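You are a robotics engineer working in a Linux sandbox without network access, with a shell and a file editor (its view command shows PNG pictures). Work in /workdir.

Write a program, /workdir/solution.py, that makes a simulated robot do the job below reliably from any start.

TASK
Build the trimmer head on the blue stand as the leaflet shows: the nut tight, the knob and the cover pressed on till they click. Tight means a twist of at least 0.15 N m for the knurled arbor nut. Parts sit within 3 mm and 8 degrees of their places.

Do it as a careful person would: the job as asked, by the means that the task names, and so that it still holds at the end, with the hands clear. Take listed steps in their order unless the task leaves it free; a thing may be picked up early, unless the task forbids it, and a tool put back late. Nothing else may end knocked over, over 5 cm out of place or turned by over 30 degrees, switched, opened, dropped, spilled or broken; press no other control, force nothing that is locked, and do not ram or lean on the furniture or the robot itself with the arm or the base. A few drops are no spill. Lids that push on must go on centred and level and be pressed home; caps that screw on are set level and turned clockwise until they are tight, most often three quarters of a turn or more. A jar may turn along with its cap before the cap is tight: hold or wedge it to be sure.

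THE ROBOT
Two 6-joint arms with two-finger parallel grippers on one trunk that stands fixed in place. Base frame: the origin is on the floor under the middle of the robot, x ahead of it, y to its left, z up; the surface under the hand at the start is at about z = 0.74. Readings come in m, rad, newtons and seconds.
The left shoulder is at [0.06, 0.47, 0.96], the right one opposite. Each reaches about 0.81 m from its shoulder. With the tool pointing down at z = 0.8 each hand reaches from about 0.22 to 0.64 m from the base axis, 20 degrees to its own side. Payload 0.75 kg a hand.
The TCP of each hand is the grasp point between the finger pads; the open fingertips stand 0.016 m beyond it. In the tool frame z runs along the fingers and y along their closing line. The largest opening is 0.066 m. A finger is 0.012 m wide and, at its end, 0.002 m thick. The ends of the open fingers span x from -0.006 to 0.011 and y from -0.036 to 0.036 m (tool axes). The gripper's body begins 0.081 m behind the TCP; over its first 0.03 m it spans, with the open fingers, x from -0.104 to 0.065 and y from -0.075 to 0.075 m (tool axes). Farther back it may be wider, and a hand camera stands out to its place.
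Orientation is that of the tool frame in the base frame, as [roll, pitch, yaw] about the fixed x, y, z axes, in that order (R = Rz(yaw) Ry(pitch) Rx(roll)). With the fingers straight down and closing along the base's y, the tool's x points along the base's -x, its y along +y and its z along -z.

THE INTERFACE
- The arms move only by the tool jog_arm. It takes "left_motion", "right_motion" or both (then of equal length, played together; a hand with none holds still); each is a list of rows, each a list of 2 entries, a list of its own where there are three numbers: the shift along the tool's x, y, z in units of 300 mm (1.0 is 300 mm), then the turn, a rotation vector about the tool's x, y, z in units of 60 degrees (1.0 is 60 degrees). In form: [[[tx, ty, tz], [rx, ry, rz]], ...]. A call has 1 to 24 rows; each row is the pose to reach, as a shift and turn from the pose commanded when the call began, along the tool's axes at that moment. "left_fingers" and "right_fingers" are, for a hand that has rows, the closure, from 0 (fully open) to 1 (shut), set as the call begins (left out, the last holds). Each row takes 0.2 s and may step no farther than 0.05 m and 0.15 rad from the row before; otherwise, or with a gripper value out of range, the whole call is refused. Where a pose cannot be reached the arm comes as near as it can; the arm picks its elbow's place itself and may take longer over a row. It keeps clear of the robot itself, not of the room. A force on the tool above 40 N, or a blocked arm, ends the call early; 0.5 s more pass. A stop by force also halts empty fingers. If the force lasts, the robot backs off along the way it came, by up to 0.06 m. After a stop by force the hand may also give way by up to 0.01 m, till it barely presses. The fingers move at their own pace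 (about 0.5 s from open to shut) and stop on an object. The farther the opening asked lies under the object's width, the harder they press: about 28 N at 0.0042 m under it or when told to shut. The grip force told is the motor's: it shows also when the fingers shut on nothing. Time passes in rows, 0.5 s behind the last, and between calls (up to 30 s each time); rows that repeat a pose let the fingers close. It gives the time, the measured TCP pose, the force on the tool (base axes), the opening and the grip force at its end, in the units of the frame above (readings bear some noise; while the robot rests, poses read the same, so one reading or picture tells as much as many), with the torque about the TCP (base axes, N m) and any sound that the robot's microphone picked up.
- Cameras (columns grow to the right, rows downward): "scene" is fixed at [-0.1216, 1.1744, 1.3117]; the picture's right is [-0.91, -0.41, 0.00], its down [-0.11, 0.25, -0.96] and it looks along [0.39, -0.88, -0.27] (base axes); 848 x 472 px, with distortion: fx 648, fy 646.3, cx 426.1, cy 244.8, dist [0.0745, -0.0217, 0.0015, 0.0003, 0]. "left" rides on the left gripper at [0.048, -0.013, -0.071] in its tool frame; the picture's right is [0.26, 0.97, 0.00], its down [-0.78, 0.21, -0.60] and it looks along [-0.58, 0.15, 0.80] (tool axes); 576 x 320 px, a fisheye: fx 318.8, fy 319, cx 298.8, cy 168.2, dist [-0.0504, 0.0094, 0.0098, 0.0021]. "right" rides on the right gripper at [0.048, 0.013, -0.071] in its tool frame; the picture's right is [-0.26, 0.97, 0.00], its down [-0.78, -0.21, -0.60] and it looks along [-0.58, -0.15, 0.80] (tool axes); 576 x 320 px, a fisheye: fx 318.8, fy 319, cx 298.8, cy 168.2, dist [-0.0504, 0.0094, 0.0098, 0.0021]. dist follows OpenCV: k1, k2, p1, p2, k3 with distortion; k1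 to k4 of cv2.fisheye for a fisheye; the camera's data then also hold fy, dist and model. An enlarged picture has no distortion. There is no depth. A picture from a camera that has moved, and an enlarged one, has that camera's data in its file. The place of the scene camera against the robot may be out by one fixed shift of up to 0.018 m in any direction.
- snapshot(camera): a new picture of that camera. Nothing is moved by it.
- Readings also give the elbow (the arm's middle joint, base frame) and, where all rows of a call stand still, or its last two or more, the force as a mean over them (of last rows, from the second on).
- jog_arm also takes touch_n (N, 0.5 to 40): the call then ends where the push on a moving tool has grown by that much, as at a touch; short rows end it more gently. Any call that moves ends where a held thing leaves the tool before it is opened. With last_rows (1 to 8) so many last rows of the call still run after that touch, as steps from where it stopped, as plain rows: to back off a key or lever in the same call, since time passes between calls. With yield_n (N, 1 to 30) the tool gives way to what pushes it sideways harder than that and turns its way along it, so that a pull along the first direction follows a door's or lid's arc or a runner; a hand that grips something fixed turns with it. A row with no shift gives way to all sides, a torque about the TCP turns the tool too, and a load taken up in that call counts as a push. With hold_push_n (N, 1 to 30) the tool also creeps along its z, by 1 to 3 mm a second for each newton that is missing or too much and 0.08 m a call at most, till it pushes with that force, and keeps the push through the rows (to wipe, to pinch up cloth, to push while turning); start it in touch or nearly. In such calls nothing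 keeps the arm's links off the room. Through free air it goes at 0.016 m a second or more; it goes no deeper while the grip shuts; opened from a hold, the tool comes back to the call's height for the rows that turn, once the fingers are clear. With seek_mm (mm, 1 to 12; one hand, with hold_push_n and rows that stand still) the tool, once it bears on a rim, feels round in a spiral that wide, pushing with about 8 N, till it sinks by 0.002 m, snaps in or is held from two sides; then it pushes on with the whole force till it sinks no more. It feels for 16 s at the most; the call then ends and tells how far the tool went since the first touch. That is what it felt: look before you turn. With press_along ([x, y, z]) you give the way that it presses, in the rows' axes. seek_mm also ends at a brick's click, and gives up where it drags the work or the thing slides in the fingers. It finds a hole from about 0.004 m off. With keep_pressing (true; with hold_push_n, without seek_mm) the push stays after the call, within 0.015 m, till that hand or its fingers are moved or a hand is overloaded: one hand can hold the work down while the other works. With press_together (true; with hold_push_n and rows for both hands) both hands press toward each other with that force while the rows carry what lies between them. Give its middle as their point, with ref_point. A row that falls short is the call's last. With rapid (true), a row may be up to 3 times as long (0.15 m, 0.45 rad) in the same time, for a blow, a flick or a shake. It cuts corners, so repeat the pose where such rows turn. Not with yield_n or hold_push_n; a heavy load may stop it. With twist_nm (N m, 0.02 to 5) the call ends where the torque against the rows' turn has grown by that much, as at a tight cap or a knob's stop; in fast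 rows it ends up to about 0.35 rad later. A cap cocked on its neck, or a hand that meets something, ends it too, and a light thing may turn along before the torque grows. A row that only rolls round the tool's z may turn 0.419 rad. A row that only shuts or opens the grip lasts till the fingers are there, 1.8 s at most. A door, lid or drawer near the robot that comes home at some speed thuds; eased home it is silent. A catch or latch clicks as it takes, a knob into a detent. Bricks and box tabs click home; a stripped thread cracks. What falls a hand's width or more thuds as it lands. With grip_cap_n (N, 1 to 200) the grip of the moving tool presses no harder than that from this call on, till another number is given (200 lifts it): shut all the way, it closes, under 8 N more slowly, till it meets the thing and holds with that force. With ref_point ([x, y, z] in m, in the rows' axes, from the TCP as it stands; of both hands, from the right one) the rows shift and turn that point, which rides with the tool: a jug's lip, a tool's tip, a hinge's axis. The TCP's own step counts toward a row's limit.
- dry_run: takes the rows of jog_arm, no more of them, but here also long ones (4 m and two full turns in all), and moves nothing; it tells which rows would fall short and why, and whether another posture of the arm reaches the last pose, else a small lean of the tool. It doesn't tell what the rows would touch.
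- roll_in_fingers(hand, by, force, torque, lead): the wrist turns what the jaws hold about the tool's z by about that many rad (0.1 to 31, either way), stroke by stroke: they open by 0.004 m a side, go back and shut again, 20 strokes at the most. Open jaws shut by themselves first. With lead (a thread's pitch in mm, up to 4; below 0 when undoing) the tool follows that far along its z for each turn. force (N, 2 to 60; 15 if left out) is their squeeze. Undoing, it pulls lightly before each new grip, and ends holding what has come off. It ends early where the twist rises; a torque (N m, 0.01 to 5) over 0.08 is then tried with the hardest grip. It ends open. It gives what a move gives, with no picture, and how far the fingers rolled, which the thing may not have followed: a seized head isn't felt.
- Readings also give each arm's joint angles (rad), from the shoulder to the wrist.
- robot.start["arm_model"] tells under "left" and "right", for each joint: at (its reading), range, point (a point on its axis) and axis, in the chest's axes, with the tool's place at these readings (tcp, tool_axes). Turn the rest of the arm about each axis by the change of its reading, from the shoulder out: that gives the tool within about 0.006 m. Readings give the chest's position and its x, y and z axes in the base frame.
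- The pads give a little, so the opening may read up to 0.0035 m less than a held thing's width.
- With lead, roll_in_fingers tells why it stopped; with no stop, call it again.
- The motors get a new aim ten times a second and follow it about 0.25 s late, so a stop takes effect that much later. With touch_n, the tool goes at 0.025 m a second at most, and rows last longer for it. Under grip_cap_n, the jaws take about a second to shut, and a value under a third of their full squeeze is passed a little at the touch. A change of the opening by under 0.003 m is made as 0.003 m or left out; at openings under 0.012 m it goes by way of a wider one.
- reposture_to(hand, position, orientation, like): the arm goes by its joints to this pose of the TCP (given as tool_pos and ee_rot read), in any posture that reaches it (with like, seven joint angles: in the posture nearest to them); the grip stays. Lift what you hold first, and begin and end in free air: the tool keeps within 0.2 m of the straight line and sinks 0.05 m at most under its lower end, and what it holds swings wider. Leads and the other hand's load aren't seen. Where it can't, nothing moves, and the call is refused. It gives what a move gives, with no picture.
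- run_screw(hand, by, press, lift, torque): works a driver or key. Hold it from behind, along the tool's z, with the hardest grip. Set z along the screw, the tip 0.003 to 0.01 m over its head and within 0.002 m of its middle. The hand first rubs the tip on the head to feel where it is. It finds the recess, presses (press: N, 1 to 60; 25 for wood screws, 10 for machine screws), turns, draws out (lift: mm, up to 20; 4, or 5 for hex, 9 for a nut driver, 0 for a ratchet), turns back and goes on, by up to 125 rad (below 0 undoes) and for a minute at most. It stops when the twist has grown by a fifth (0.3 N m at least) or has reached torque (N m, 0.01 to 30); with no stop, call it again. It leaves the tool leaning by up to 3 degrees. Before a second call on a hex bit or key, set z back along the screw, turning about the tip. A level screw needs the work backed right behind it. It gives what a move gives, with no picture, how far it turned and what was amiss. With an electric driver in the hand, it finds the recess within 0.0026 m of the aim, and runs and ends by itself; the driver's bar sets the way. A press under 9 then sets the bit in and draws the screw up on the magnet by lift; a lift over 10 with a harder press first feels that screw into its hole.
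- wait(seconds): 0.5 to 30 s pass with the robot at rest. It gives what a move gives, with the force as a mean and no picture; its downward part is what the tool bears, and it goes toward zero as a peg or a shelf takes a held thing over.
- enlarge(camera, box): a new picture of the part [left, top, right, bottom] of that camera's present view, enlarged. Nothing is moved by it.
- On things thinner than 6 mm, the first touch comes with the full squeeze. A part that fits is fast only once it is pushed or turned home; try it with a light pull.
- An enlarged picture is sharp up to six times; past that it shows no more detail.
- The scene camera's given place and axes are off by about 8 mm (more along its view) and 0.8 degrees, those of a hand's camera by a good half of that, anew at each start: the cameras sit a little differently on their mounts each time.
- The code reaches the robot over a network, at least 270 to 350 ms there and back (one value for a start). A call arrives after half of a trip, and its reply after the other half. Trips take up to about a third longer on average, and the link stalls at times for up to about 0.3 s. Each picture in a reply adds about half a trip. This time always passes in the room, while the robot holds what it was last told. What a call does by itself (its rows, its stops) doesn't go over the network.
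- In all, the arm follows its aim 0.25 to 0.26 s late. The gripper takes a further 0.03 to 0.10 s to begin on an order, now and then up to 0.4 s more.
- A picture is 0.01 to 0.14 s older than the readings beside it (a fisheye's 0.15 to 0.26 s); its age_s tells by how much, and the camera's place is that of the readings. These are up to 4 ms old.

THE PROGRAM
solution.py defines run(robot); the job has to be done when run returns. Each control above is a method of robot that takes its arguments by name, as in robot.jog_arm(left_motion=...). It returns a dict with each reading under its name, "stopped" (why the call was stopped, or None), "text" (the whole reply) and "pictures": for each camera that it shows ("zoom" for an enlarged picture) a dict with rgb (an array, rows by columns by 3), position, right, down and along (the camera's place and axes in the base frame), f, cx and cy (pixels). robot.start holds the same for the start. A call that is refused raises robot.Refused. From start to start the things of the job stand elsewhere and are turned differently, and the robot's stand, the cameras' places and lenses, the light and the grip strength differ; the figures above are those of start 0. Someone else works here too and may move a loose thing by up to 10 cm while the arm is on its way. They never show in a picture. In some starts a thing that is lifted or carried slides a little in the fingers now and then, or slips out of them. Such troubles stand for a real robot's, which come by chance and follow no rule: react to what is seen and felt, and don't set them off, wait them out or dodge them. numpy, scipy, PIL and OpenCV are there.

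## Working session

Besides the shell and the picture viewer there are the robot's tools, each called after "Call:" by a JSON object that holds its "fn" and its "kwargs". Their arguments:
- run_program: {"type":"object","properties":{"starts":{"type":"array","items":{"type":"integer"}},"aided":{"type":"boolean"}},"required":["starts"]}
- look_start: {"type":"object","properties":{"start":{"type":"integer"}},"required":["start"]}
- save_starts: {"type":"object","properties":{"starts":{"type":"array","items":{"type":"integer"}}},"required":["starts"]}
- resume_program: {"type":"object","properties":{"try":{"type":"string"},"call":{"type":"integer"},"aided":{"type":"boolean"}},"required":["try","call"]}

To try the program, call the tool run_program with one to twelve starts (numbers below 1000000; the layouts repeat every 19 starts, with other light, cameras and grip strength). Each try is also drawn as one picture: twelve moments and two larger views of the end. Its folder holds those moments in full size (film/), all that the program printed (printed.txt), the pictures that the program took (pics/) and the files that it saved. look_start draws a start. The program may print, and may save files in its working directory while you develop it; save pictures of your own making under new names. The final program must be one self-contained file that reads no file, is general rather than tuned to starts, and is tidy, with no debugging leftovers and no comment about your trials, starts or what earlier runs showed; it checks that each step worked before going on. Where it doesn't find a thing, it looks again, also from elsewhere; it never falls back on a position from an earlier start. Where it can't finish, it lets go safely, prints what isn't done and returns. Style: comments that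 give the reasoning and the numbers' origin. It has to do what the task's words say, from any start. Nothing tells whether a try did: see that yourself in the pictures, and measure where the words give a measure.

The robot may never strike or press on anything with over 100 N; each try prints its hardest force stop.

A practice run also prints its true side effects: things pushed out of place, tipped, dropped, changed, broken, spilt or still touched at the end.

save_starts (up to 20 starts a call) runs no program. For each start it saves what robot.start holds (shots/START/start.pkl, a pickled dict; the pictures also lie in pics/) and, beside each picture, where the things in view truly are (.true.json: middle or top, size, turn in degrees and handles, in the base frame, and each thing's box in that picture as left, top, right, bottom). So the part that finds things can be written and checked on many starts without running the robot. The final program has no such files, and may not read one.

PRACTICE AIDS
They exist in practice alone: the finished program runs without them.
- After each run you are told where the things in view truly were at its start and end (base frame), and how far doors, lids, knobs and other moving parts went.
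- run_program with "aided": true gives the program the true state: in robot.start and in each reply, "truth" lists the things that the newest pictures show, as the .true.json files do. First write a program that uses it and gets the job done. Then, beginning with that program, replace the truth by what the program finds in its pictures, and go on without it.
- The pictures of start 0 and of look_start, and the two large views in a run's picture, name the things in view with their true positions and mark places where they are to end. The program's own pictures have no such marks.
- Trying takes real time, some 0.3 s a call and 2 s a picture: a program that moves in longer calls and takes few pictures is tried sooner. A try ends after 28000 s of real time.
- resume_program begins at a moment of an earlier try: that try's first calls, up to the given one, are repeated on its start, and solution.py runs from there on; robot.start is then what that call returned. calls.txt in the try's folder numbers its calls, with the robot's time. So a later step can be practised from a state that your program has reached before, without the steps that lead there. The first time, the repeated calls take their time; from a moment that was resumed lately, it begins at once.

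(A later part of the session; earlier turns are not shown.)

```bash
cd /workdir && cat src/00_head.py src/10_shape.py src/15_parts.py
```

```text
"""Builds the trimmer head on the blue stand.

The leaflet's order: housing on the stand's key, washer, nut, two eyelets, spring,
spool, knob, cover.

The arms read their pose several degrees wrong and their joints stick, while the fits
have about a millimetre of play. So each part has an edge model that is fitted to
enlarged pictures of the hand cameras, and each grasp and each fit is steered by where
part, fingers and seat lie to one another in such pictures.

Poses are 4 x 4 matrices in metres and radians; the part models are in millimetres.
"""
import cv2
import numpy as np
from scipy.optimize import least_squares
from scipy.spatial.transform import Rotation

MM = 1e-3
DEG = np.pi / 180
UP = np.array([0.0, 0.0, 1.0])


class Trouble(Exception):
    """A step did not work out; the text says what was seen or felt."""


# ----------------------------------------------------------------------------- poses

def rot(v):
    """Rotation matrix of a rotation vector."""
    return cv2.Rodrigues(np.asarray(v, float))[0]


def rotvec(R):
    return Rotation.from_matrix(R).as_rotvec()


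def pose(R=None, p=(0, 0, 0)):
    T = np.eye(4)
    T[:3, 3] = p
    if R is not None:
        T[:3, :3] = R
    return T


def inv(T):
    return pose(T[:3, :3].T, -T[:3, :3].T @ T[:3, 3])


def apply(T, points):
    return np.asarray(points) @ T[:3, :3].T + T[:3, 3]


def shift(x=0.0, y=0.0, z=0.0):
    return pose(None, (x, y, z))


def spin(angle):
    return pose(rot(UP * angle))


def norm(v):
    return float(np.linalg.norm(v))


def unit(v):
    return np.asarray(v, float) / max(norm(v), 1e-12)


def wrap(angle, period=2 * np.pi):
    return (angle + period / 2) % period - period / 2


def between(a, b):
    """The angle between two directions."""
    return float(np.arccos(np.clip(unit(a) @ unit(b), -1, 1)))


def swing(a, b):
    """The least rotation that takes direction a to direction b."""
    return rot(unit(np.cross(a, b)) * between(a, b))


def heading(v):
    return float(np.arctan2(v[1], v[0]))


def flat(angle):
    return np.array([np.cos(angle), np.sin(angle), 0.0])


def nudged(T, d):
    """T shifted by d[:3] and turned about its own origin by d[3:], both in outer axes."""
    return pose(rot(d[3:]) @ T[:3, :3], T[:3, 3] + d[:3])


def gap(A, B):
    """The d for which nudged(A, d) is B."""
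    return np.r_[B[:3, 3] - A[:3, 3], rotvec(B[:3, :3] @ A[:3, :3].T)]


# ----------------------------------------------------------------------- part models

class Shape:
    """The edges that a part shows in a picture, and the solids that hide edges (mm)."""

    def __init__(self, name, spacing, fold=0, turnable=False):
        self.name = name
        self.spacing = spacing      # between the sampled points of an edge
        self.fold = fold            # how often it repeats round its z; 0 for a round part
        self.turnable = turnable    # either end may be up
        self.points = np.zeros((0, 3))
        self.tangents = np.zeros((0, 3))
        self.walls = []
        self.brows = []             # rounded rims (r, z), which show only as an outline
        self.tubes = []             # (inner r, outer r, low z, high z)
        self.boxes, self.cuts = [], []

    @property
    def height(self):
        return max([tube[3] for tube in self.tubes] + [hi[2] for _, hi in self.boxes]) * MM

    @property
    def radius(self):
        return max([tube[1] for tube in self.tubes] + [norm(hi[:2]) for _, hi in self.boxes]) * MM

    @property
    def extent(self):
        """The radius of a ball round the middle that holds the part."""
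        return float(np.hypot(self.radius, self.height / 2))

    def middle(self, T):
        return apply(T, UP * self.height / 2)

    def add(self, points, tangents):
        self.points = np.vstack([self.points, points])
        self.tangents = np.vstack([self.tangents, tangents])

    def ring(self, r, z, keep=None):
        n = max(12, int(2 * np.pi * round(r) / self.spacing))
        a = (np.arange(n) + 0.5) * 2 * np.pi / n
        if keep:
            a = a[keep(a)]
        self.add(np.c_[r * np.cos(a), r * np.sin(a), np.full(len(a), z)],
                  np.c_[-np.sin(a), np.cos(a), np.zeros(len(a))])

    def line(self, a, b):
        a, b = np.array(a, float), np.array(b, float)
        n = max(2, int(round(norm(b - a)) / self.spacing))
        self.add(a + np.outer((np.arange(n) + 0.5) / n, b - a), np.tile(unit(b - a), (n, 1)))

    def path(self, corners):
        for a, b in zip(corners, corners[1:]):
            self.line(a, b)

    def wall(self, r, z0, z1):
        """A cylinder wall, whose two outlines depend on where it is seen from."""
        self.walls.append((r, z0, z1))

    def edges(self, eye):
        """Edge points and their directions for a camera at eye (part frame, mm)."""
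        points, tangents = [self.points], [self.tangents]
        for r, z0, z1 in self.walls:
            if norm(eye[:2]) > 1.15 * r:
                n = max(2, int(round(z1 - z0) / self.spacing))
                z = z0 + (np.arange(n) + 0.5) / n * (z1 - z0)
                for side in (-1, 1):
                    a = heading(eye) + side * np.arccos(r / norm(eye[:2]))
                    points.append(r * flat(a) + np.outer(z, UP))
                    tangents.append(np.tile(UP, (n, 1)))
        for r, z in self.brows:
            a = np.arange(0, 2 * np.pi, self.spacing / r)
            a = a[eye[0] * np.cos(a) + eye[1] * np.sin(a) < r]
            points.append(np.c_[r * np.cos(a), r * np.sin(a), 0 * a + z])
            tangents.append(np.c_[-np.sin(a), np.cos(a), 0 * a])
        return np.vstack(points), np.vstack(tangents)

    def hides(self, P, grow):
        return self.holds(P, grow)

    def holds(self, P, grow=0.0):
        """Which points (part frame, mm) lie in the part, grown by so much."""
        r, z = np.hypot(P[..., 0], P[..., 1]), P[..., 2]
        inside = np.zeros(r.shape, bool)
        for r0, r1, z0, z1 in self.tubes:
            inside |= (r >= r0 - grow * (r0 > 0)) & (r < r1 + grow) & (z > z0 - grow) & (z < z1 + grow)
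        for lo, hi in self.boxes:
            inside |= ((P > np.array(lo) - grow) & (P < np.array(hi) + grow)).all(-1)
        for lo, hi in self.cuts:
            inside &= ~((P > np.array(lo) + grow) & (P < np.array(hi) - grow)).all(-1)
        return inside


def rectangle(shape, x, y, z):
    shape.path([(x, y, z), (-x, y, z), (-x, -y, z), (x, -y, z), (x, y, z)])


# The sizes below were measured by fitting the models to pictures taken from many sides.

def stand_shape():
    s = Shape("stand", 2.5, fold=2)
    for r, z in (65.7, 2), (65.7, 14), (63.7, 16), (20.75, 16), (20.75, 29.4), (20.3, 30):
        s.ring(r, z)
    s.wall(20.75, 16, 29.4)
    s.spacing = 1.2
    s.ring(3.95, 51.45)
    for x, y, z in (11, 5.95, 30), (11, 5.95, 33.4), (9.95, 4.95, 34.4):     # the key
        rectangle(s, x, y, z)
    s.tubes = [(0, 65.7, 0, 14), (0, 63.7, 0, 16), (0, 20.75, 0, 29.4), (0, 20.3, 0, 30),
               (0, 5, 0, 50.4), (0, 3.95, 0, 51.45)]
    s.boxes = [((-11, -5.95, 0), (11, 5.95, 33.4)), ((-9.95, -4.95, 0), (9.95, 4.95, 34.4))]
    return s


def housing_shape():
    """A cup with the key's hole in its floor and a slot at either end of its x."""
    s = Shape("housing", 2.2, fold=2)
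    for r, z in (47.8, 42), (44.9, 42), (47.75, 0), (43.8, 5):
        s.ring(r, z, keep=lambda a: np.abs(np.sin(a)) > 0.3)
    s.spacing = 1.3
    for z in 0, 5:
        rectangle(s, 11.4, 6.43, z)
    for x in -47.3, -43.35, 43.35, 47.3:
        s.path([(x, 6.35, 39), (x, 6.35, 12.9), (x, -6.35, 12.9), (x, -6.35, 39)])
    s.tubes = [(0, 47.75, 0, 5), (44.9, 47.75, 0, 42), (43.8, 47.75, 0, 40.5)]
    s.cuts = [((-11.4, -6.43, -5), (11.4, 6.43, 6)), ((-60, -6.35, 12.9), (60, 6.35, 60))]
    return s


def washer_shape():
    s = Shape("washer", 1.0, turnable=True)
    for r, z in (15.9, 3), (15.9, 0), (5.4, 3), (5.4, 0.65):
        s.ring(r, z)
    s.tubes = [(5.4, 15.9, 0.6, 3), (6, 15.9, 0, 3)]
    return s


def nut_shape():
    s = Shape("nut", 0.9, turnable=True)
    for r, z in (9.87, 16), (10.16, 1.05), (5.26, 16), (5.26, 1.05):
        s.ring(r, z)
    s.wall(10.16, 1, 15)
    s.tubes = [(5.26, 10.16, 1, 15), (5.26, 9.87, 1, 16), (6.3, 9.2, 0, 16)]
    return s


def eyelet_shape():
    """An H in section; its two faces look along x, and its grooves widen at the bottom."""
    s = Shape("eyelet", 0.9, fold=2)
    half = [(5, -9), (5, 9), (2.45, 9), (2.45, 6), (-2.45, 6), (-2.45, 9), (-5, 9)]
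    a = np.arange(20) * np.pi / 10
    for i in 1, -1:
        s.path([(i * x, i * y, 20) for x, y in half])
        s.line((i * 5, -9, 0), (i * 5, 9, 0))
        for j in 1, -1:
            s.line((i * 5, j * 9, 0), (i * 5, j * 9, 20))
            s.line((i * 2.45, j * 9, 3), (i * 2.45, j * 9, 20))
        for r in 2.4, 4.8:      # the boss on the face and the dark hole in it
            s.add(np.c_[np.full(20, i * 5.65), r * np.cos(a), 10 + r * np.sin(a)],
                  np.c_[0 * a, -np.sin(a), np.cos(a)])
    s.boxes = [((-5, -9, 0), (-2.45, 9, 20)), ((2.45, -9, 0), (5, 9, 20)), ((-5, -6, 2), (5, 6, 20))]
    return s


class Spring(Shape):
    """Six turns of wire, closer at the ends. Its edges are the wire's two outlines."""

    RADIUS, WIRE = 12.35, 0.95
    TURNS, HEIGHTS = [0, 1, 5, 6], [1.05, 3.2, 24.8, 26.95]

    def __init__(self):
        super().__init__("spring", 3, fold=1, turnable=True)
        t = (np.arange(150) + 0.5) / 25
        a = 2 * np.pi * t
        wire = np.c_[self.RADIUS * np.cos(a), self.RADIUS * np.sin(a), np.interp(t, self.TURNS, self.HEIGHTS)]
        self.add(wire, [unit(d) for d in np.gradient(wire, axis=0)])
        self.tubes = [(self.RADIUS - self.WIRE, self.RADIUS + self.WIRE, 0, 28)]

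    def edges(self, eye):
        aside = np.cross(self.tangents, eye - self.points)
        aside *= self.WIRE / np.linalg.norm(aside, axis=1, keepdims=True)
        return np.vstack([self.points + aside, self.points - aside]), np.vstack([self.tangents] * 2)

    def hides(self, P, grow):
        near = self.holds(P)
        x, y, z = P[near].T
        turns = (np.arctan2(y, x) / (2 * np.pi) % 1)[:, None] + np.arange(6)
        rise = np.abs(z[:, None] - np.interp(turns, self.TURNS, self.HEIGHTS)).min(1)
        near[near] = np.hypot(np.hypot(x, y) - self.RADIUS, rise) < self.WIRE + grow / 3
        return near


def spool_shape():
    s = Shape("spool", 2)
    for r, z in (37.8, 0.2), (37.8, 3), (37.8, 18.1), (37.8, 21), (18.85, 21), (18.85, 41.5):
        s.ring(r, z)
    s.wall(18.85, 21, 41.5)
    s.spacing = 1.3
    for r, z in (7.86, 41.5), (7.86, 48.35), (6.46, 50):      # the peg
        s.ring(r, z)
    s.tubes = [(0, 37.8, 0, 3), (0, 33, 0, 21), (0, 37.8, 18.1, 21), (0, 18.85, 0, 41.5),
               (0, 7.86, 0, 48.35), (0, 6.46, 0, 50)]
    return s


def knob_shape():
    s = Shape("knob", 1.5)
    s.ring(16.76, 20.7)
    s.ring(19.73, 0.9)
    s.wall(19.73, 1, 15.7)
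    s.brows = [(19.73, 15.7)]
    s.tubes = [(0, 19.73, 0.9, 15.7), (0, 16.76, 0, 20.7)]
    return s


def cover_shape():
    s = Shape("cover", 2)
    for r, z in (48.8, 8.4), (48.8, 10), (26.35, 10), (26.35, 24), (21.3, 24), (21.3, 8.4):
        s.ring(r, z)
    s.wall(26.35, 10, 24)
    s.tubes = [(21.3, 48.8, 8.4, 10), (21.3, 26.35, 8.4, 24), (41, 43.5, 0, 9)]
    return s


STAND, HOUSING, WASHER, NUT = stand_shape(), housing_shape(), washer_shape(), nut_shape()
EYELET, SPRING, SPOOL, KNOB, COVER = eyelet_shape(), Spring(), spool_shape(), knob_shape(), cover_shape()


class Fingers(Shape):
    """Both fingers at an opening (m), in the frame of their tips: two hollow wedges."""

    def __init__(self, opening):
        super().__init__("fingers", 1.3, fold=1)
        self.half = opening / MM / 2
        for side in (-1, 1):
            def corner(x, z, out=0.0):
                return x, side * (self.half + out - 0.097 * z), z
            self.path([corner(-22.65, -51), corner(-5.05, 0), corner(5.05, 0), corner(14.25, -46)])
            self.path([corner(-12.61, -51), corner(-1.08, -17.78), corner(4.62, -46)])
            self.line(corner(5.05, 0, 1.65), corner(14.53, -46, 16.95))

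    def holds(self, P, grow=0.0):
        x, y, back = P[..., 0], np.abs(P[..., 1]) - self.half, -P[..., 2]
        wedge = (x > -5.05 - 0.345 * back - grow) & (x < 5.05 + 0.2 * back + grow)
        knuckle = (np.hypot(x - 16, back - 60) < 15 + grow)
        return ((back > -grow) & (back < 100) & (wedge | knuckle)
                & (y > 0.097 * back - grow) & (y < 1.65 + 0.43 * back + grow))
```

```bash
cd /workdir && cat src/20_fit.py src/40_calibrate.py
```

```text
# ---------------------------------------------------------------------- edge fitting

class View:
    """An enlarged (pinhole) picture; eye is the camera's pose: x right, y down, z along."""

    def __init__(self, picture, eye):
        self.rgb = np.ascontiguousarray(picture["rgb"])
        self.f, self.centre = picture["f"], np.array([picture["cx"], picture["cy"]])
        self.eye = eye
        self.size = self.rgb.shape[0]
        # On a log scale an edge in the shade or on the black spool counts like one in the light.
        self.log = np.log(self.rgb.astype(np.float32) + 25)
        self._slopes, self._maps = {}, None

    def project(self, points):
        c = apply(inv(self.eye), points)
        return self.centre + self.f * c[..., :2] / np.maximum(c[..., 2:], 1e-3)

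    def ray(self, uv):
        return self.eye[:3, :3] @ unit(np.r_[(np.asarray(uv) - self.centre) / self.f, 1])

    def on_plane(self, uv, z):
        ray = self.ray(uv)
        return self.eye[:3, 3] + ray * (z - self.eye[2, 3]) / min(ray[2], -1e-3)

    def shows(self, uv, margin=4):
        return ((uv > margin) & (uv < self.size - 1 - margin)).all(-1)

    def slopes(self, blur):
        """The picture's gradients, and the strength that grain alone gives them."""
        if blur not in self._slopes:
            soft = cv2.GaussianBlur(self.log, (0, 0), blur)
            gx = cv2.Sobel(soft, cv2.CV_32F, 1, 0, scale=1 / 8)
            gy = cv2.Sobel(soft, cv2.CV_32F, 0, 1, scale=1 / 8)
            grain = float(np.median(np.linalg.norm(gx[::4, ::4], axis=2)))
            self._slopes[blur] = gx, gy, grain
        return self._slopes[blur]

    def crossings(self, uv, normals, reach):
        """Up to six edges along each normal: their offsets (px) and how clear they are (0 to 1)."""
        gx, gy, grain = self.slopes(1.0)
        t = np.arange(-reach - 1, reach + 2)
        along = np.c_[-normals[:, 1], normals[:, 0]]
        sx = sy = 0
        for side in (-2.0, 0.0, 2.0):   # a short stretch of the edge averages the grain out
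            at = (uv + side * along)[:, None] + t[None, :, None] * normals[:, None]
            at = at.astype(np.float32)
            sx = sx + cv2.remap(gx, at, None, cv2.INTER_LINEAR) / 3
            sy = sy + cv2.remap(gy, at, None, cv2.INTER_LINEAR) / 3
        nx, ny = normals[:, 0, None, None], normals[:, 1, None, None]
        across = np.linalg.norm(sx * nx + sy * ny, axis=2)
        askew = np.linalg.norm(sy * nx - sx * ny, axis=2)
        a, b, c = across[:, :-2], across[:, 1:-1], across[:, 2:]
        strength = np.where((b >= a) & (b > c), np.maximum(b - 2 * askew[:, 1:-1], 0), 0)
        offset = t[1:-1] + 0.5 * (a - c) / np.minimum(a - 2 * b + c, -1e-9)
        best = np.argsort(-strength, axis=1)[:, :6]
        strength = np.take_along_axis(strength, best, 1)
        level = 0.008 + 1.5 * grain
        return np.take_along_axis(offset, best, 1), strength ** 2 / (strength ** 2 + level ** 2)

    def maps(self):
        """For 12 directions of an edge's normal, at a quarter size: is such an edge near?"""
        if self._maps is None:
            gx, gy, grain = self.slopes(1.5)
            xx, yy, xy = (gx * gx).sum(2), (gy * gy).sum(2), (gx * gy).sum(2)
            angle = 0.5 * np.arctan2(2 * xy, xx - yy)
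            strength = np.sqrt(xx + yy)
            grid = np.mgrid[:self.size, :self.size][::-1].astype(np.float32)
            step = np.array([np.cos(angle), np.sin(angle)])
            ridge = np.ones(strength.shape, bool)
            for side in (-1, 1):
                ridge &= strength >= cv2.remap(strength, *(grid + side * step), cv2.INTER_LINEAR)
            clear = ridge * strength ** 2 / (strength ** 2 + (0.012 + 2 * grain) ** 2)
            n = self.size // 4
            self._maps = []
            for k in range(12):
                like = np.exp(-0.5 * (wrap(angle - k * np.pi / 12, np.pi) / 0.2) ** 2)
                small = (clear * like)[:4 * n, :4 * n].reshape(n, 4, n, 4).max((1, 3)).astype(np.float32)
                near = cv2.dilate(small, np.ones((3, 3)))
                far = cv2.dilate(small, np.ones((5, 5)))
                self._maps.append(0.3 * small + 0.4 * near + 0.3 * far)
        return self._maps


RAY_STEPS = np.r_[np.arange(0.7, 12, 0.7), np.arange(12, 100, 1.8)]   # mm; no wall is under 2 mm


def seen_edges(view, shape, T, screens=()):
    """The edge points of shape at T that neither it nor a screen (shape, pose) hides."""
    eye = apply(inv(T), view.eye[:3, 3]) / MM
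    P, D = shape.edges(eye)
    keep = view.shows(view.project(apply(T, P * MM)))
    P, D = P[keep], D[keep]
    toward = (eye - P) / np.linalg.norm(eye - P, axis=1, keepdims=True)
    rays = P[:, None] + RAY_STEPS[None, :, None] * toward[:, None]
    # An edge that points at the camera shrinks to a dot.
    hidden = shape.hides(rays, -0.25).any(1) | (np.abs((D * toward).sum(1)) > 0.97)
    P, D, toward = P[~hidden], D[~hidden], toward[~hidden]
    steps = np.r_[RAY_STEPS, np.arange(100, norm(eye), 3)]
    for other, at in screens:
        rays = P[:, None] + steps[None, :, None] * toward[:, None]
        short = steps < np.linalg.norm(eye - P, axis=1, keepdims=True) - 20
        hidden = (other.hides(apply(inv(at) @ T, rays * MM) / MM, 0.3) & short).any(1)
        P, D, toward = P[~hidden], D[~hidden], toward[~hidden]
    return P * MM, D


def outline(view, T, P, D):
    uv = view.project(apply(T, P))
    d = view.project(apply(T, P + 1e-4 * D)) - uv
    d /= np.maximum(np.linalg.norm(d, axis=1, keepdims=True), 1e-9)
    return uv, np.c_[-d[:, 1], d[:, 0]]


class Fit:
    """A fitted pose, the share of the model's edges that the picture bears out, and the
    information matrix (1 / covariance) of the pose."""

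    def __init__(self, T, score=0.0, count=0, info=None):
        self.T, self.score, self.count, self.info = T, score, count, info


def firmness(shift_sd, tilt_sd, turn_sd, axis=UP):
    """Information matrix of a pose known to these spreads; turn is about axis."""
    along = np.outer(axis, axis)
    info = np.zeros((6, 6))
    info[:3, :3] = np.eye(3) / np.square(shift_sd)
    info[3:, 3:] = (np.eye(3) - along) / tilt_sd ** 2 + along / turn_sd ** 2
    return info


def refine(view, shape, T, prior, screens=(), reaches=(14, 7, 4, 3), anchor=None):
    """Gauss-Newton on the distances between the model's edges and the picture's."""
    anchor = T if anchor is None else anchor
    fit = Fit(T)
    for reach in reaches:
        P, D = seen_edges(view, shape, T, screens)
        if len(P) < 12:
            return Fit(T)
        uv, normals = outline(view, T, P, D)
        offsets, clear = view.crossings(uv, normals, reach)
        for spread in (reach / 2, reach / 2.6, reach / 3.3):
            W = apply(T, P)
            c = apply(inv(view.eye), W)
            pull = np.c_[normals, -(normals * c[:, :2]).sum(1) / c[:, 2]] * (view.f / c[:, 2:])
            pull = pull @ view.eye[:3, :3].T
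            J = np.c_[pull, np.cross(W - T[:3, 3], pull)]
            miss = offsets - ((view.project(W) - uv) * normals).sum(1)[:, None]
            like = clear * np.exp(-0.5 * (miss / spread) ** 2)
            pick = like.argmax(1)[:, None]
            miss, like = np.take_along_axis(miss, pick, 1)[:, 0], np.take_along_axis(like, pick, 1)[:, 0]
            # Neighbouring points share their errors, so each counts as 2.5 spreads unsure.
            w = like / (2.5 * spread) ** 2
            info = J.T @ (w[:, None] * J)
            T = nudged(T, np.linalg.solve(info + prior, J.T @ (w * miss) + prior @ gap(T, anchor)))
        fit = Fit(T, float((clear * np.exp(-0.5 * ((offsets - ((view.project(apply(T, P)) - uv)
                  * normals).sum(1)[:, None]) / 1.3) ** 2)).max(1).mean()), len(P), info)
    return fit


def slide(view, shape, T, radius, screens=()):
    """Shifts the model's outline over the picture by up to radius (m); gives the best
    match and the pose moved there, across the line of sight."""
    P, D = seen_edges(view, shape, T, screens)
    if len(P) < 12:
        return 0.0, T
    step = max(1, len(P) // 130)
    uv, normals = outline(view, T, P[::step], D[::step])
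    depth = apply(inv(view.eye), T[:3, 3])[2]
    n = int(min(radius * view.f / depth / 4, 60)) + 1
    maps = view.maps()
    key = ("padded", n)
    if key not in view._slopes:
        view._slopes[key] = np.pad(np.array(maps), ((0, 0), (n, n), (n, n)))
    padded = view._slopes[key]
    bins = np.round(np.arctan2(normals[:, 1], normals[:, 0]) / np.pi * 12).astype(int) % 12
    total = np.zeros((2 * n + 1, 2 * n + 1), np.float32)
    for (x, y), k in zip((uv // 4).astype(int), bins):
        total += padded[k, y:y + 2 * n + 1, x:x + 2 * n + 1]
    y, x = np.unravel_index(total.argmax(), total.shape)
    move = view.eye[:3, :2] @ np.array([x - n, y - n]) * 4 * depth / view.f
    return float(total[y, x]) / len(uv), pose(T[:3, :3], T[:3, 3] + move)


def search(view, shape, guesses, radius, prior, screens=(), tries=4):
    """The best fit near any of the guessed poses."""
    slid = sorted((slide(view, shape, T, radius, screens) for T in guesses), key=lambda s: -s[0])
    fits = [refine(view, shape, T, prior, screens) for _, T in slid[:tries]]
    return max(fits, key=lambda fit: fit.score)


# ----------------------------------------------------------------------- calibration

def fit_fingers(arm):
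    """The open fingertips' pose in the frame of the hand's camera."""
    view = arm.zoom((300, 190), 150)
    view.eye = MOUNTS[arm.side]
    guesses = [shift(z=z * MM) @ TIP for z in range(-12, 13, 3)]
    fit = search(view, Fingers(arm.width), guesses, 0.016, firmness(0.005, 0.01, 0.01))
    fit.T = inv(view.eye) @ fit.T
    return fit


def calibrate(sightings, fingers):
    """Finds each arm's joint offsets and camera mount from sightings of the level stand.

    A sighting is (arm, joint readings, the stand's pose in the camera's frame, stay); those
    of one stay show the stand at one place. Gives each sighting's misfit in metres."""
    arms = list(fingers)
    stays = sorted({stay for *_, stay in sightings})
    guess = [np.r_[arm.offsets, gap(MOUNTS[arm.side], arm.mount)] for arm in arms]
    for stay in stays:
        T = [arm.eye(q) @ C for arm, q, C, s in sightings if s == stay][-1]
        guess.append([T[0, 3], T[1, 3], heading(T[:, 0])])

    def misfits(x):
        for arm, d in zip(arms, x[:12 * len(arms)].reshape(-1, 12)):
            arm.offsets, arm.mount = d[:6].copy(), nudged(MOUNTS[arm.side], d[6:])
            arm.fingertips = arm.mount @ fingers[arm]
        places = dict(zip(stays, x[12 * len(arms):].reshape(-1, 3)))
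        misses = []
        for arm, q, C, stay in sightings:
            seen, (px, py, turn) = arm.eye(q) @ C, places[stay]
            turn = heading(seen[:, 0]) + wrap(turn - heading(seen[:, 0]), np.pi)
            misses.append(gap(shift(px, py, TABLE) @ spin(turn), seen))
        return np.array(misses)

    def residuals(x):
        # Spreads: of a fit to one picture, of the joints' errors, of the mounts, of the fingers.
        parts = [(misfits(x) / [4e-4, 4e-4, 4e-4, 0.0025, 0.0025, 0.02]).ravel()]
        for arm, d in zip(arms, x[:12 * len(arms)].reshape(-1, 12)):
            parts += [d / np.repeat([0.04, 0.04, 0.008, 0.008], 3),
                      gap(TIP, arm.fingertips) / np.repeat([6e-4, 0.006], 3)]
        return np.concatenate(parts)

    x = least_squares(residuals, np.concatenate(guess), loss="soft_l1", f_scale=1.5, x_scale=0.01).x
    return np.linalg.norm(misfits(x)[:, :3], axis=1)
```

```bash
cd /workdir && cat src/30_arm.py
```

```text
# ------------------------------------------------------------------------------ arms

# Where the hand cameras are said to sit on their tools (the mean of their given poses).
MOUNTS = {"left": pose(rot([-0.5438, -0.4190, 1.2641]), [0.0492, -0.0123, -0.0714]),
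          "right": pose(rot([-0.4477, -0.5827, 1.7595]), [0.0467, 0.0123, -0.0718])}
# The middle between the fingertips' ends, in the tool frame. All hand poses below are of this point.
TIP = shift(0.0027, 0.0, 0.0174)
OPEN = 0.066
# Upper arm and forearm add up to 0.606 m; the rest is room for the friction offsets.
STRETCH = 0.592
WRIST_TO_TIP = 0.217
TABLE = 0.74
# Fingertips at this height carry any part clear over the finished head.
TRAVEL_HEIGHT = TABLE + 0.16
JOINTS = [0, 1, 3, 4, 5, 6]     # the model's third joint is a dummy


def hand_down(facing, lean=0.0):
    """Fingers down, the camera looking toward heading facing, the tips leaning that way."""
    return rot(UP * facing) @ rot([0, -lean, 0]) @ np.diag([-1.0, 1.0, -1.0])


class Arm:
    """One arm, steered by its joints.

    Each joint is a spring to its aim with dry friction: it stands still until the aim leads
    by some milliradians. The class keeps track of the aim and adds that lead to it."""

    def __init__(self, robot, side):
        self.robot, self.side = robot, side
        model, chest = robot.start["arm_model"][side], np.array(robot.start["chest position"])
        self.home = np.array(model["at"])[JOINTS]
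        self.limits = np.array(model["range"])[JOINTS]
        self.pivots = np.array(model["point"])[JOINTS] + chest
        self.axes = np.array([unit(a) for a in np.array(model["axis"])[JOINTS]])
        self.home_pose = pose(Rotation.from_matrix(np.array(model["tool_axes"]).T).as_matrix(),
                              np.array(model["tcp"]) + chest)
        self.shoulder = self.pivots[1]
        self.offsets = np.zeros(6)      # true joint angles less the read ones
        self.mount = MOUNTS[side]
        self.fingertips = TIP
        self.lens = robot.start["pictures"][side]
        self.drift = np.zeros(6)        # how far the dead bands lie off their usual places
        self.read(robot.start)
        self.aim = self.q.copy()

    # --- kinematics

    def tool(self, q):
        """The tool's pose at these joint angles, and its Jacobian."""
        T, axes, pivots = np.eye(4), [], []
        for axis, pivot, angle in zip(self.axes, self.pivots, q - self.home):
            axes.append(T[:3, :3] @ axis)
            pivots.append(apply(T, pivot))
            R = rot(axis * angle)
            T = T @ pose(R, pivot - R @ pivot)
        T = T @ self.home_pose
        return T, np.vstack([np.cross(axes, T[:3, 3] - np.array(pivots)).T, np.array(axes).T])

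    def solve(self, T, q):
        """Joint angles near q that give the tool pose T, or None."""
        q = np.array(q, float)
        for _ in range(60):
            now, J = self.tool(q)
            miss = gap(now, T)
            if np.abs(miss).max() < 1e-6:
                return q
            step = np.linalg.solve(J.T @ J + 1e-7 * np.eye(6), J.T @ miss)
            q += step * min(1, 0.3 / np.abs(step).max())
        return None

    def bearing(self, point):
        return heading(np.asarray(point) - self.shoulder)

    def stretch(self, T):
        """How far the wrist is from the shoulder with the fingertips at T."""
        return norm(T[:3, 3] - WRIST_TO_TIP * T[:3, 2] - self.shoulder)

    def twist(self, T):
        """How far the camera's side of the hand is turned from facing the shoulder."""
        natural = swing(-UP, T[:3, 2]) @ flat(self.bearing(T[:3, 3] - WRIST_TO_TIP * T[:3, 2]))
        return float(np.arctan2(np.cross(natural, -T[:3, 0]) @ -T[:3, 2], natural @ -T[:3, 0]))

    def angles(self, T):
        """The joint readings that truly put the fingertips at T, or None if out of reach."""
        if self.stretch(T) > STRETCH + 0.008:
            return None
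        hand = 1.0 if self.side == "right" else -1.0    # the arms mirror each other
        wrist = T[:3, 3] - WRIST_TO_TIP * T[:3, 2]
        seed = np.array([hand * self.bearing(wrist), 0.3, 1.6, 0.0, 1.2, -hand * self.twist(T)])
        q = self.solve(T @ inv(self.fingertips), seed)
        if q is None:
            return None
        q = q - self.offsets
        inside = (q > self.limits[:, 0] + 0.06).all() and (q < self.limits[:, 1] - 0.06).all()
        return q if inside and q[4] > 0.12 else None

    def tips(self, q=None):
        return self.tool((self.q if q is None else q) + self.offsets)[0] @ self.fingertips

    def eye(self, q=None):
        return self.tool((self.q if q is None else q) + self.offsets)[0] @ self.mount

    # --- readings and commands

    def read(self, reply):
        name = self.side + "_"
        T = pose(Rotation.from_euler("xyz", reply[name + "ee_rot"]).as_matrix(), reply[name + "tool_pos"])
        # The tool's pose is read ten times finer than the joint angles are.
        coarse = np.array(reply[name + "joint angles"])[JOINTS]
        fine = self.solve(T, coarse)
        self.q = coarse if fine is None or np.abs(fine - coarse).max() > 0.03 else fine
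        self.force = np.array(reply[name + "contact_force"])
        self.moment = np.array(reply[name + "moment"])
        self.width = reply[name + "gripper_width"]
        self.reply = reply

    def dead_band(self, q):
        """The middle and the half width of the leads at which the joints stand still. The
        shoulder's grow with the weight's lever. (Measured as aim less reading, in free air.)"""
        lever = 0.306 * np.sin(q[1]) + 0.3 * np.sin(q[1] + q[2])
        return (self.drift + [0, -0.038 * lever, -0.008, 0, 0, 0],
                np.array([0.006, 0.028 * lever, 0.007, 0.003, 0.0025, 0.006]))

    def play(self, aims, **options):
        """Sends joint aims, one a row."""
        for first in range(0, len(aims), 24):
            base, rows = inv(self.tool(self.aim)[0]), []
            for q in aims[first:first + 24]:
                D = base @ self.tool(q)[0]
                rows.append([list(D[:3, 3] / 0.3), list(rotvec(D[:3, :3]) / (np.pi / 3))])
            self.read(self.robot.jog_arm(**{self.side + "_motion": rows}, **options))
            self.aim = np.array(q)
            if self.reply["stopped"]:
                self.aim = self.q + self.dead_band(self.q)[0]
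                return False
        return True

    def rows_to(self, start, end, stride=0.03):
        """Joint angles from start to end, in steps that a row may take."""
        step = gap(self.tool(start)[0], self.tool(start + 0.01 * (end - start))[0]) * 100
        last = gap(self.tool(end)[0], self.tool(end + 0.01 * (start - end))[0]) * 100
        n = int(max(norm(step[:3]) / stride, norm(last[:3]) / stride,
                    norm(step[3:]) / 0.11, norm(last[3:]) / 0.11)) + 1
        return [start + (end - start) * k / n for k in range(1, n + 1)]

    def follow(self, path, learn=True, **options):
        """Drives the joints along a path of joint angles, each with its lead."""
        start, aims, before, way = self.q, [self.aim], self.q, np.zeros(6)
        for q in path:
            way = np.where(np.abs(q - before) > 1e-5, np.sign(q - before), way)
            middle, half = self.dead_band(q)
            aims += self.rows_to(aims[-1], q + middle + way * half, 0.045)
            before = q
        done = self.play(aims[1:], **options)
        if done and learn:
            lead = self.aim - self.q - middle
            slid = (self.q - start) * way > 0.002
            self.drift += [0.5, 0.5, 0.5, 0.2, 0.25, 0.3] * (lead - np.where(slid, way * half, np.clip(lead, -half, half)))
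        return done

    def sync(self, q):
        """Goes to q by an absolute command, which makes the aim known again. Free air only."""
        self.drift = np.zeros(6)
        aim = q + self.dead_band(q)[0]
        T = self.tool(aim)[0]
        self.read(self.robot.reposture_to(
            hand=self.side, position=list(T[:3, 3]), like=list(np.insert(aim, 2, 0)),
            orientation=list(Rotation.from_matrix(T[:3, :3]).as_euler("xyz"))))
        self.aim = aim

    def need(self, T):
        q = self.angles(T)
        if q is None:
            raise Trouble(f"the {self.side} arm does not reach {np.round(T[:3, 3], 3)}")
        return q

    def drawn_in(self, T, stretch=0.58):
        """T moved level toward the shoulder, as far as is needed to be within reach."""
        wrist = T[:3, 3] - WRIST_TO_TIP * T[:3, 2] - self.shoulder
        excess = norm(wrist[:2]) - np.sqrt(stretch ** 2 - wrist[2] ** 2)
        return shift(*-max(excess, 0) * flat(heading(wrist))) @ T

    def aloft(self, T):
        return self.drawn_in(shift(z=max(TRAVEL_HEIGHT - T[2, 3], 0)) @ T)

    def line(self, start, end, stride):
        """Joint angles along a straight line; a stretch of it that is out of reach is drawn in."""
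        way = gap(start, end)
        n = int(max(norm(way[:3]) / stride, norm(way[3:]) / 0.1)) + 1
        path = [self.angles(self.drawn_in(nudged(start, way * k / n), STRETCH)) for k in range(1, n)]
        return [q for q in path if q is not None] + [self.need(end)]

    def line_to(self, T, stride=0.008, **options):
        return self.follow(self.line(self.tips(), T, stride), **options)

    def travel(self, T):
        """Up over everything on the bench, across, and down to T."""
        up = self.line(self.tips(), self.aloft(self.tips()), 0.02)
        across = self.rows_to(up[-1], self.need(self.aloft(T)))
        if not self.follow(up + across + self.line(self.aloft(T), T, 0.015)):
            raise Trouble(f"the {self.side} arm was stopped on its way: {self.reply['stopped']}")

    def parked(self):
        return pose(hand_down(0), self.shoulder + [0.25, 0, 0.07])

    def gaze(self, point, distance, turn=0.0, lean=0.0, off=0.4, lowest=TRAVEL_HEIGHT - 0.03):
        """A hand pose whose camera sees point from about so far, off rad from the fingers'
        direction; the fingertips themselves are 0.48 rad off. Turn is from facing outward."""
        camera = apply(inv(self.fingertips), self.mount[:3, 3])
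        ray = unit([-np.sin(off), -camera[1] / distance, np.cos(off)])
        out = flat(self.bearing(point))
        for outward in np.arange(0, 0.55, 0.05):
            R = rot(np.cross(out, UP) * outward) @ hand_down(self.bearing(point) + turn, lean)
            rise = (lowest - point[2] + (R @ camera)[2]) / -(R @ ray)[2]
            T = pose(R, point - R @ (camera + ray * max(distance, rise)))
            if self.stretch(T) < 0.575:
                break
        return self.drawn_in(T)

    def wrist_for(self, T, point):
        """Joint angles that put a point of the hand where T has it, the waist and elbow kept."""
        q, free = self.q.copy(), [1, 3, 4, 5]
        weight = np.array([1, 1, 1, 0.01, 0.01, 0.03])
        for _ in range(3):
            now = self.tips(q) @ shift(*point)
            tool, J = self.tool(q + self.offsets)
            J[:3] += np.cross(J[3:].T, now[:3, 3] - tool[:3, 3]).T
            q[free] += np.linalg.lstsq(weight[:, None] * J[:, free],
                                       weight * gap(now, T @ shift(*point)), rcond=None)[0]
        return q

    def line_up(self, T, point=(0, 0, 0), play=0.35 * MM, tries=10, kick=0.014):
        """From just above T, turns the wrist till lowering the shoulder alone leads to T.

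        Shoulder and elbow jump by millimetres when they break loose. The wrist's joints land
        within about 2 mrad (0.5 mm) of their goal after a run-up, which can be tried again."""
        allowed = np.array([9, 9, 9, play / WRIST_TO_TIP, play / WRIST_TO_TIP, 0.012])
        for _ in range(tries):
            step = self.wrist_for(T, point) - self.q
            step *= np.abs(step) > allowed
            if not step.any():
                return True
            run_up = np.where(np.abs(step) < kick, step - kick * np.sign(step), 0)
            self.follow([self.q + run_up] * 2 * (kick > 0) + [self.q + step] * 2)
        return False

    def nod(self, depth, **options):
        """Lowers the fingertips by the shoulder alone; all other joints stay stuck."""
        rate = -self.tool(self.q + self.offsets)[1][2, 1]
        n = int(abs(depth) / (1.5 * MM)) + 1
        return self.follow([self.q + np.eye(6)[1] * depth / rate * k / n for k in range(1, n + 1)],
                           learn=False, **options)

    def grip(self, opening, **options):
        """Sets the fingers' opening, 0 to grip; the arm rests in the middle of its dead bands."""
        rest = self.rows_to(self.aim, self.q + self.dead_band(self.q)[0])
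        closure = float(np.clip(1 - opening / OPEN, 0, 1))
        self.play(rest + rest[-1:] * 3, **{self.side + "_fingers": closure}, **options)

    # --- the hand's camera

    def pixel(self, point):
        """Where a point lies in the fisheye picture."""
        c = apply(inv(self.eye()), point)
        angle = np.arctan2(norm(c[:2]), c[2])
        bent = angle * np.polyval(list(self.lens["dist"])[::-1] + [1], angle ** 2)
        return np.array([self.lens["cx"], self.lens["cy"]]) + self.lens["f"] * bent * unit(c[:2])

    def zoom(self, centre, half):
        """An enlarged picture round a pixel. It comes out square even if the box is flat."""
        rows, columns = self.lens["rgb"].shape[:2]
        half = int(np.clip(half, 48, columns // 2))     # under 48 px it gets no sharper
        x, y = int(np.clip(centre[0], half, columns - half)), int(np.clip(centre[1], 10, rows - 10))
        up = min(half, y, rows - y)
        reply = self.robot.enlarge(camera=self.side, box=[x - half, y - up, x + half, y + up])
        return View(reply["pictures"]["zoom"], self.eye())

    def look(self, point, radius):
        distance = norm(point - self.eye()[:3, 3])
        return self.zoom(self.pixel(point), self.lens["f"] * np.arctan2(radius, distance))
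```

```bash
cd /workdir && cat dev/p.py dev/h.py
```

```text
def grasp_pose(phi,lean,c,depth):
    R=hand_down(phi,lean); return pose(R,np.array(c)*MM+R[:,2]*depth*MM)
def pick(a,shape,i,Gf,opening,cap=200):
    spy=a.robot
    for _ in range(3):
        T=spy.T(shape,i)
        a.travel(a.gaze(shape.middle(T),.2)); T=see(a,shape,T,.012,turns=8 if shape is SPRING else 1).T
        G=Gf(T); a.grip(opening)
        a.travel(shift(z=.045)@T@G); f=see(a,shape,T,.004,firmness(.002,.02,.1 if shape.fold else 1e-3)); T=f.T
        if f.score>.4: break
    a.line_to(shift(z=.008)@T@G); a.line_up(T@G,play=.7*MM,tries=3); a.line_to(T@G); print('  grasp miss',mm(gap(T@G,a.tips())))
    a.grip(0,grip_cap_n=cap); tell(a,'grip')
    H=inv(a.tips())@T; H[1,3]=inv(G)[1,3]
    a.line_to(shift(z=.05)@a.tips()); tell(a,'up')
    f=see(a,shape,a.tips()@H,.003,firmness(.002,.05,.1 if shape.fold else 1e-3),tag='held')
    return inv(a.tips())@f.T
def st(spy,*names):
    for n in names: print('  truth',n,[[t[k] for k in('centre','yaw','tilt')] for t in spy.truth[n]])
def level(T): return shift(*T[:3,3])@spin(heading(T[:,0]))
def place(a,shape,H,seat,entry,built,step=.003,point=(0,0,0),extra=.003,off=(0,0)):
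    spy=a.robot; B=spy.T(STAND)
    def goal(B):
        S=B@seat; opts=[S@spin(k*2*np.pi/(shape.fold if shape.fold>1 else 72))@inv(H) for k in range(shape.fold if shape.fold>1 else 72)]
        return shift(*off)@min(opts,key=lambda T:abs(a.twist(T))*.01+a.stretch(T))
    T=goal(B); back=T[:3,0]*[1,1,0]
    a.travel(shift(*(unit(back)*.05+UP*(entry+.04)))@T)
    sc=lambda B:[(shape,a.tips()@H)]+[(s,B@t) for s,t in built]
    B=level(see(a,STAND,B,.01,firmness(.005,.003,.1),sc(B),'seat').T); T=goal(B)
    a.line_to(shift(z=entry+.04)@T); a.line_to(shift(z=entry+.005)@T)
    B=level(see(a,STAND,B,.002,firmness(.0005,.003,.005),sc(B),'hover').T)
    H=inv(a.tips())@see(a,shape,a.tips()@H,.002,firmness(.001,.02,.02 if shape.fold else 1e-3),tag='held').T; T=goal(B)
    p=apply(H,np.array(point)*MM)
    err=lambda:mm(gap(T@shift(*p),a.tips()@shift(*p)))
    print('  hover',err()); n=spy.n; a.line_up(shift(z=entry)@T,p,tries=6); print('  lined',err(),spy.n-n)
    for z in np.arange(entry-step,-extra-step,-step):
        a.line_to(shift(z=z)@T,learn=False); print('  z %.1f'%(z*1e3),err(),a.force,a.reply.get('sound') or '')
        if a.force[2]>7: break
    return T,H,err
def round_grasp(a,c,depth,lean=0,turn=0):
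    return lambda T:grasp_pose(a.bearing(T[:3,3])-heading(T[:,0])+turn,lean,(0,0,c),depth)
def extra_text(r):
    return [l for l in r['text'].split('\n') if not l.startswith(('left_','right_','chest','truth'))]
def feed(a,T,p,depth,sway,turns=1):
    """lower by depth with circling wrist"""
    now=a.tips()@shift(*p); goal=T@shift(*p)
    z=now[2,3]-goal[2,3]
    # big joints: pure vertical step from where they are
    q=a.need(shift(z=-depth)@a.tips()); q[0]=a.q[0]
    J=a.tool(q+a.offsets); tip=a.tips(q)@shift(*p); Jp=J[1][:3]+np.cross(J[1][3:].T,tip[:3,3]-J[0][:3,3]).T
    q[[3,4]]+=np.linalg.solve(Jp[:2,[3,4]],goal[:2,3]-tip[:2,3])
    q[5]+=gap(a.tips(q),T)[3:]@J[1][3:,5]
    mid,half=a.dead_band(q); way=np.clip((q-a.q)/.002,-1,1)*[0,1,1,0,0,1]
    end=q+mid+way*half; n=6*turns+2; rows=[]
    for k in range(1,n+1):
        r=sway/WRIST_TO_TIP*min(1,np.sin(np.pi*k/n)*1.3); an=k*np.pi/3
        rows.append(a.aim+(end-a.aim)*min(1,k/4)+np.array([0,0,0,r*np.cos(an),r*np.sin(an),0]))
    a.play(rows)
import contextlib
def quiet(): return contextlib.redirect_stdout(io.StringIO())
def place2(a,shape,H,S,entry,point=(0,0,0),short=.001):
    spy=a.robot; n=shape.fold if shape.fold>1 else 72
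    T=min([S@spin(k*2*np.pi/n)@inv(H) for k in range(n)],key=lambda T:abs(a.twist(T))*.01+a.stretch(T))
    p=apply(H,np.array(point)*MM); err=lambda:T[:3,:3].T@(gap(T@shift(*p),a.tips()@shift(*p))[:3]*[1e3,1e3,0])+UP*gap(T@shift(*p),a.tips()@shift(*p))[2]*1e3
    a.travel(shift(z=entry+.004)@T); s=f'  {shape.name} stretch {a.stretch(T):.3f} %s'%err(); sway=.0012; turns=1; stuck=0
    for k in range(25):
        z=err()[2]; feed(a,T,p,.0028 if z>entry*1e3-6 or z<9 else .005,sway,turns); e=err()
        if z-e[2]<1: sway=min(sway+.001,.004); turns=3; stuck+=1
        else: turns=1; sway=.0012
        s+=' | %s %.1f'%(e,a.force[2])
        if e[2]<short*1e3 or stuck>3: break
    print(s); return T
def spot(a,shape,i=0,screens=()):
    T=a.robot.T(shape,i); a.travel(a.gaze(shape.middle(T),.17,off=.25)); return level(see(a,shape,T,.012,firmness(.005,.003,.1),screens).T)
def centred(a,q,xy):
    q=q.copy()
    for _ in range(2):
        J=a.tool(q+a.offsets); tip=a.tips(q); Jp=J[1][:3]+np.cross(J[1][3:].T,tip[:3,3]-J[0][:3,3]).T
        q[[3,4]]+=np.linalg.solve(Jp[:2,[3,4]],xy[:2]-tip[:2,3])
    return q
def screw(a,B,lookat):
    spy=a.robot; cw=np.sign(a.tool(a.q)[1][3:,5]@a.tips()[:3,2]); z=.047; tight=0
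    def roll(to,dz,**k):
        d=to-a.q[5]; n=int(abs(d)/.42)+1; rate=-a.tool(a.q)[1][2,1]; mid,half=a.dead_band(a.q); e=np.eye(6)
        rows=[centred(a,a.q+(e[5]*d+e[1]*dz/rate)*j/n,B[:3,3])+mid+e[1]*half[1]*(dz>0) for j in range(1,n+1)]
        a.play(rows+rows[-1:],rapid=True,**k)
    for s in range(11):
        a.grip(.028); dz=a.tips()[2,3]-B[2,3]-z-.003; roll(-2.8*cw,dz if dz>.001 else 0)
        r0=apply(inv(a.tips()),B[:3,3]+z*UP)*1e3
        a.grip(0); roll(2.8*cw,0); z=max(z-.00133,.038)
        print('  stroke',r0,apply(inv(a.tips()),B[:3,3]+z*UP)*1e3,a.moment*100,'%.1f lead %.3f'%(a.width*1e3,a.aim[5]-a.q[5]),a.reply['stopped'] or '',a.reply['time_s'])
        if s>5: lookat(z)
        tight+=a.moment[2]>.17
        if tight>1 or a.width<.01: break
    a.grip(.028)
def push(a,steps,d=.004):
    T=a.tips()
    for k in range(1,steps+1):
        a.line_to(shift(z=-d*k)@T,learn=False); print('   push',(a.tips()[:3,3]-T[:3,3])*1e3,a.force,'%.1f'%(a.width*1e3),extra_text(a.reply)[2:])
        if a.force[2]>27 or a.reply['stopped'] or 'click' in a.reply['text']: break

# ---- dev harness
import pickle,io,time
np.set_printoptions(precision=1,suppress=True,linewidth=200)
class Spy:
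    def __init__(s,robot,n=0): s.r=robot; s.n=n; s.truth={}; s.upd(robot.start)
    def upd(s,r):
        seen={}
        for t in r.get('truth') or []: seen.setdefault(t['name'].split()[-1],[]).append(t)
        for k,v in seen.items():
            s.truth[k]=v if k!='eyelet' or len(v)==2 else v+[t for t in s.truth.get(k,[]) if norm(np.array(t['centre'])-v[0]['centre'])>.005][:1]
    def __getattr__(s,n):
        f=getattr(s.r,n)
        if n in('start','Refused'): return f
        def g(*a,**k):
            r=f(*a,**k); s.n+=1; s.upd(r); return r
        return g
    def T(s,shape,i=0):
        t=s.truth[shape.name][i]; return shift(*t['centre'])@spin(t['yaw']*DEG)@shift(z=-shape.height/2)
def save(tag,spy,obj):
    G=globals()
    class P(pickle.Pickler):
        def persistent_id(p,o):
            if isinstance(o,Spy): return 'spy'
            if isinstance(o,type) and G.get(o.__name__) is o and o.__module__==Spy.__module__: return o.__name__
            if isinstance(o,Shape) and G.get(o.name.upper()) is o: return o.name.upper()
    f=open(f'ck_{tag}.pkl','wb'); P(f).dump((spy.n,spy.truth,obj)); f.close(); print('checkpoint',tag,'call',spy.n)
def load(path,spy):
    G=globals()
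    class U(pickle.Unpickler):
        def persistent_load(u,k): return spy if k=='spy' else G[k]
    spy.n,spy.truth,obj=U(open('/workdir/runs/'+path,'rb')).load(); return obj
NS=[0]
def overlay(tag,v,items):
    im=v.rgb[:,:,::-1].copy()
    for it in items:
        sh,T=it[:2]; P,D=seen_edges(v,sh,T,it[2] if len(it)>2 else ())
        if not len(P): continue
        uv,n=outline(v,T,P,D); o,c=v.crossings(uv,n,3); ok=(c*np.exp(-.5*(o/1.3)**2)).max(1)>.4
        for p,k in zip(uv,ok): cv2.circle(im,tuple(np.round(p*8).astype(int)),10,(0,255,0) if k else (0,0,255),-1,cv2.LINE_AA,3)
    NS[0]+=1; cv2.putText(im,f'{NS[0]} {tag}',(4,18),0,.6,(0,0,0),3,cv2.LINE_AA); cv2.putText(im,f'{NS[0]} {tag}',(4,18),0,.6,(0,255,255),1,cv2.LINE_AA)
    cv2.imwrite(f'o_{NS[0]:03d}.jpg',im,[1,90])
def mm(d): return np.r_[d[:3]*1e3,d[3:]/DEG]
def aided_calibration(spy):
    arms=[Arm(spy,s) for s in('left','right')]
    for a in arms: a.sync(a.need(a.parked()))
    S=[];F={};stay=0;last=None
    for a in arms:
        sg=np.sign(a.shoulder[1])
        a.travel(pose(hand_down(-sg*.35,.2),[.33,.13*sg,1.03])); a.zoom((288,90),230)
        f=fit_fingers(a); F[a]=f.T
        for turn,lean,d in((0,0,.24),(-1.1,0,.2),(-.6,.35,.22),(0,-.25,.19),(.6,.35,.22),(1.1,0,.2)):
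            T=spy.T(STAND)
            a.travel(a.gaze(T[:3,3]+.02*UP,d,turn,lean,.3)); v=a.look(T[:3,3]+.02*UP,.09)
            T=spy.T(STAND)
            if last is not None and norm(T[:3,3]-last)>.002: stay+=1
            last=T[:3,3]; ray=unit(T[:3,3]-v.eye[:3,3])
            f=search(v,STAND,[shift(*ray*z)@T for z in np.arange(-.02,.021,.005)],.04,firmness(.02,.08,.08),[(Fingers(a.width),a.tips())])
            if f.score>.55: S.append((a,a.q,inv(v.eye)@f.T,stay)); m=calibrate(S,F)
        a.travel(a.parked()); a.zoom((288,90),280)
    print('calib',m*1e3)
    return arms
def see(a,shape,T,radius=.012,prior=None,screens=(),tag='',fingers=True,turns=1):
    v=a.look(shape.middle(T),shape.extent+radius+.004)
    sc=[(Fingers(a.width),a.tips())]*fingers+list(screens)
    if prior is None: prior=firmness(.01,.03,.2 if shape.fold else 1e-3,T[:3,2])
    f=search(v,shape,[T@spin(k*2*np.pi/turns) for k in range(turns)],radius,prior,sc)
    overlay(f'{shape.name} {tag} {f.score:.2f}',v,[(shape,f.T,sc)]); print(f'  see {NS[0]} {shape.name} {tag} {f.score:.2f} n{f.count} d',mm(gap(T,f.T)))
    return f
def tell(a,tag=''):
    r=a.reply; print(f'  [{a.robot.n}] {tag} tip',a.tips()[:3,3]*1e3,'lead',(a.tool(a.aim)[0][:3,3]-a.tool(a.q)[0][:3,3])*1e3,'F',a.force,'M',(a.moment*100).round(),'w %.1f'%(a.width*1e3),r[a.side+'_finger_force'],r['stopped'] or '',r.get('sound') or '')
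```

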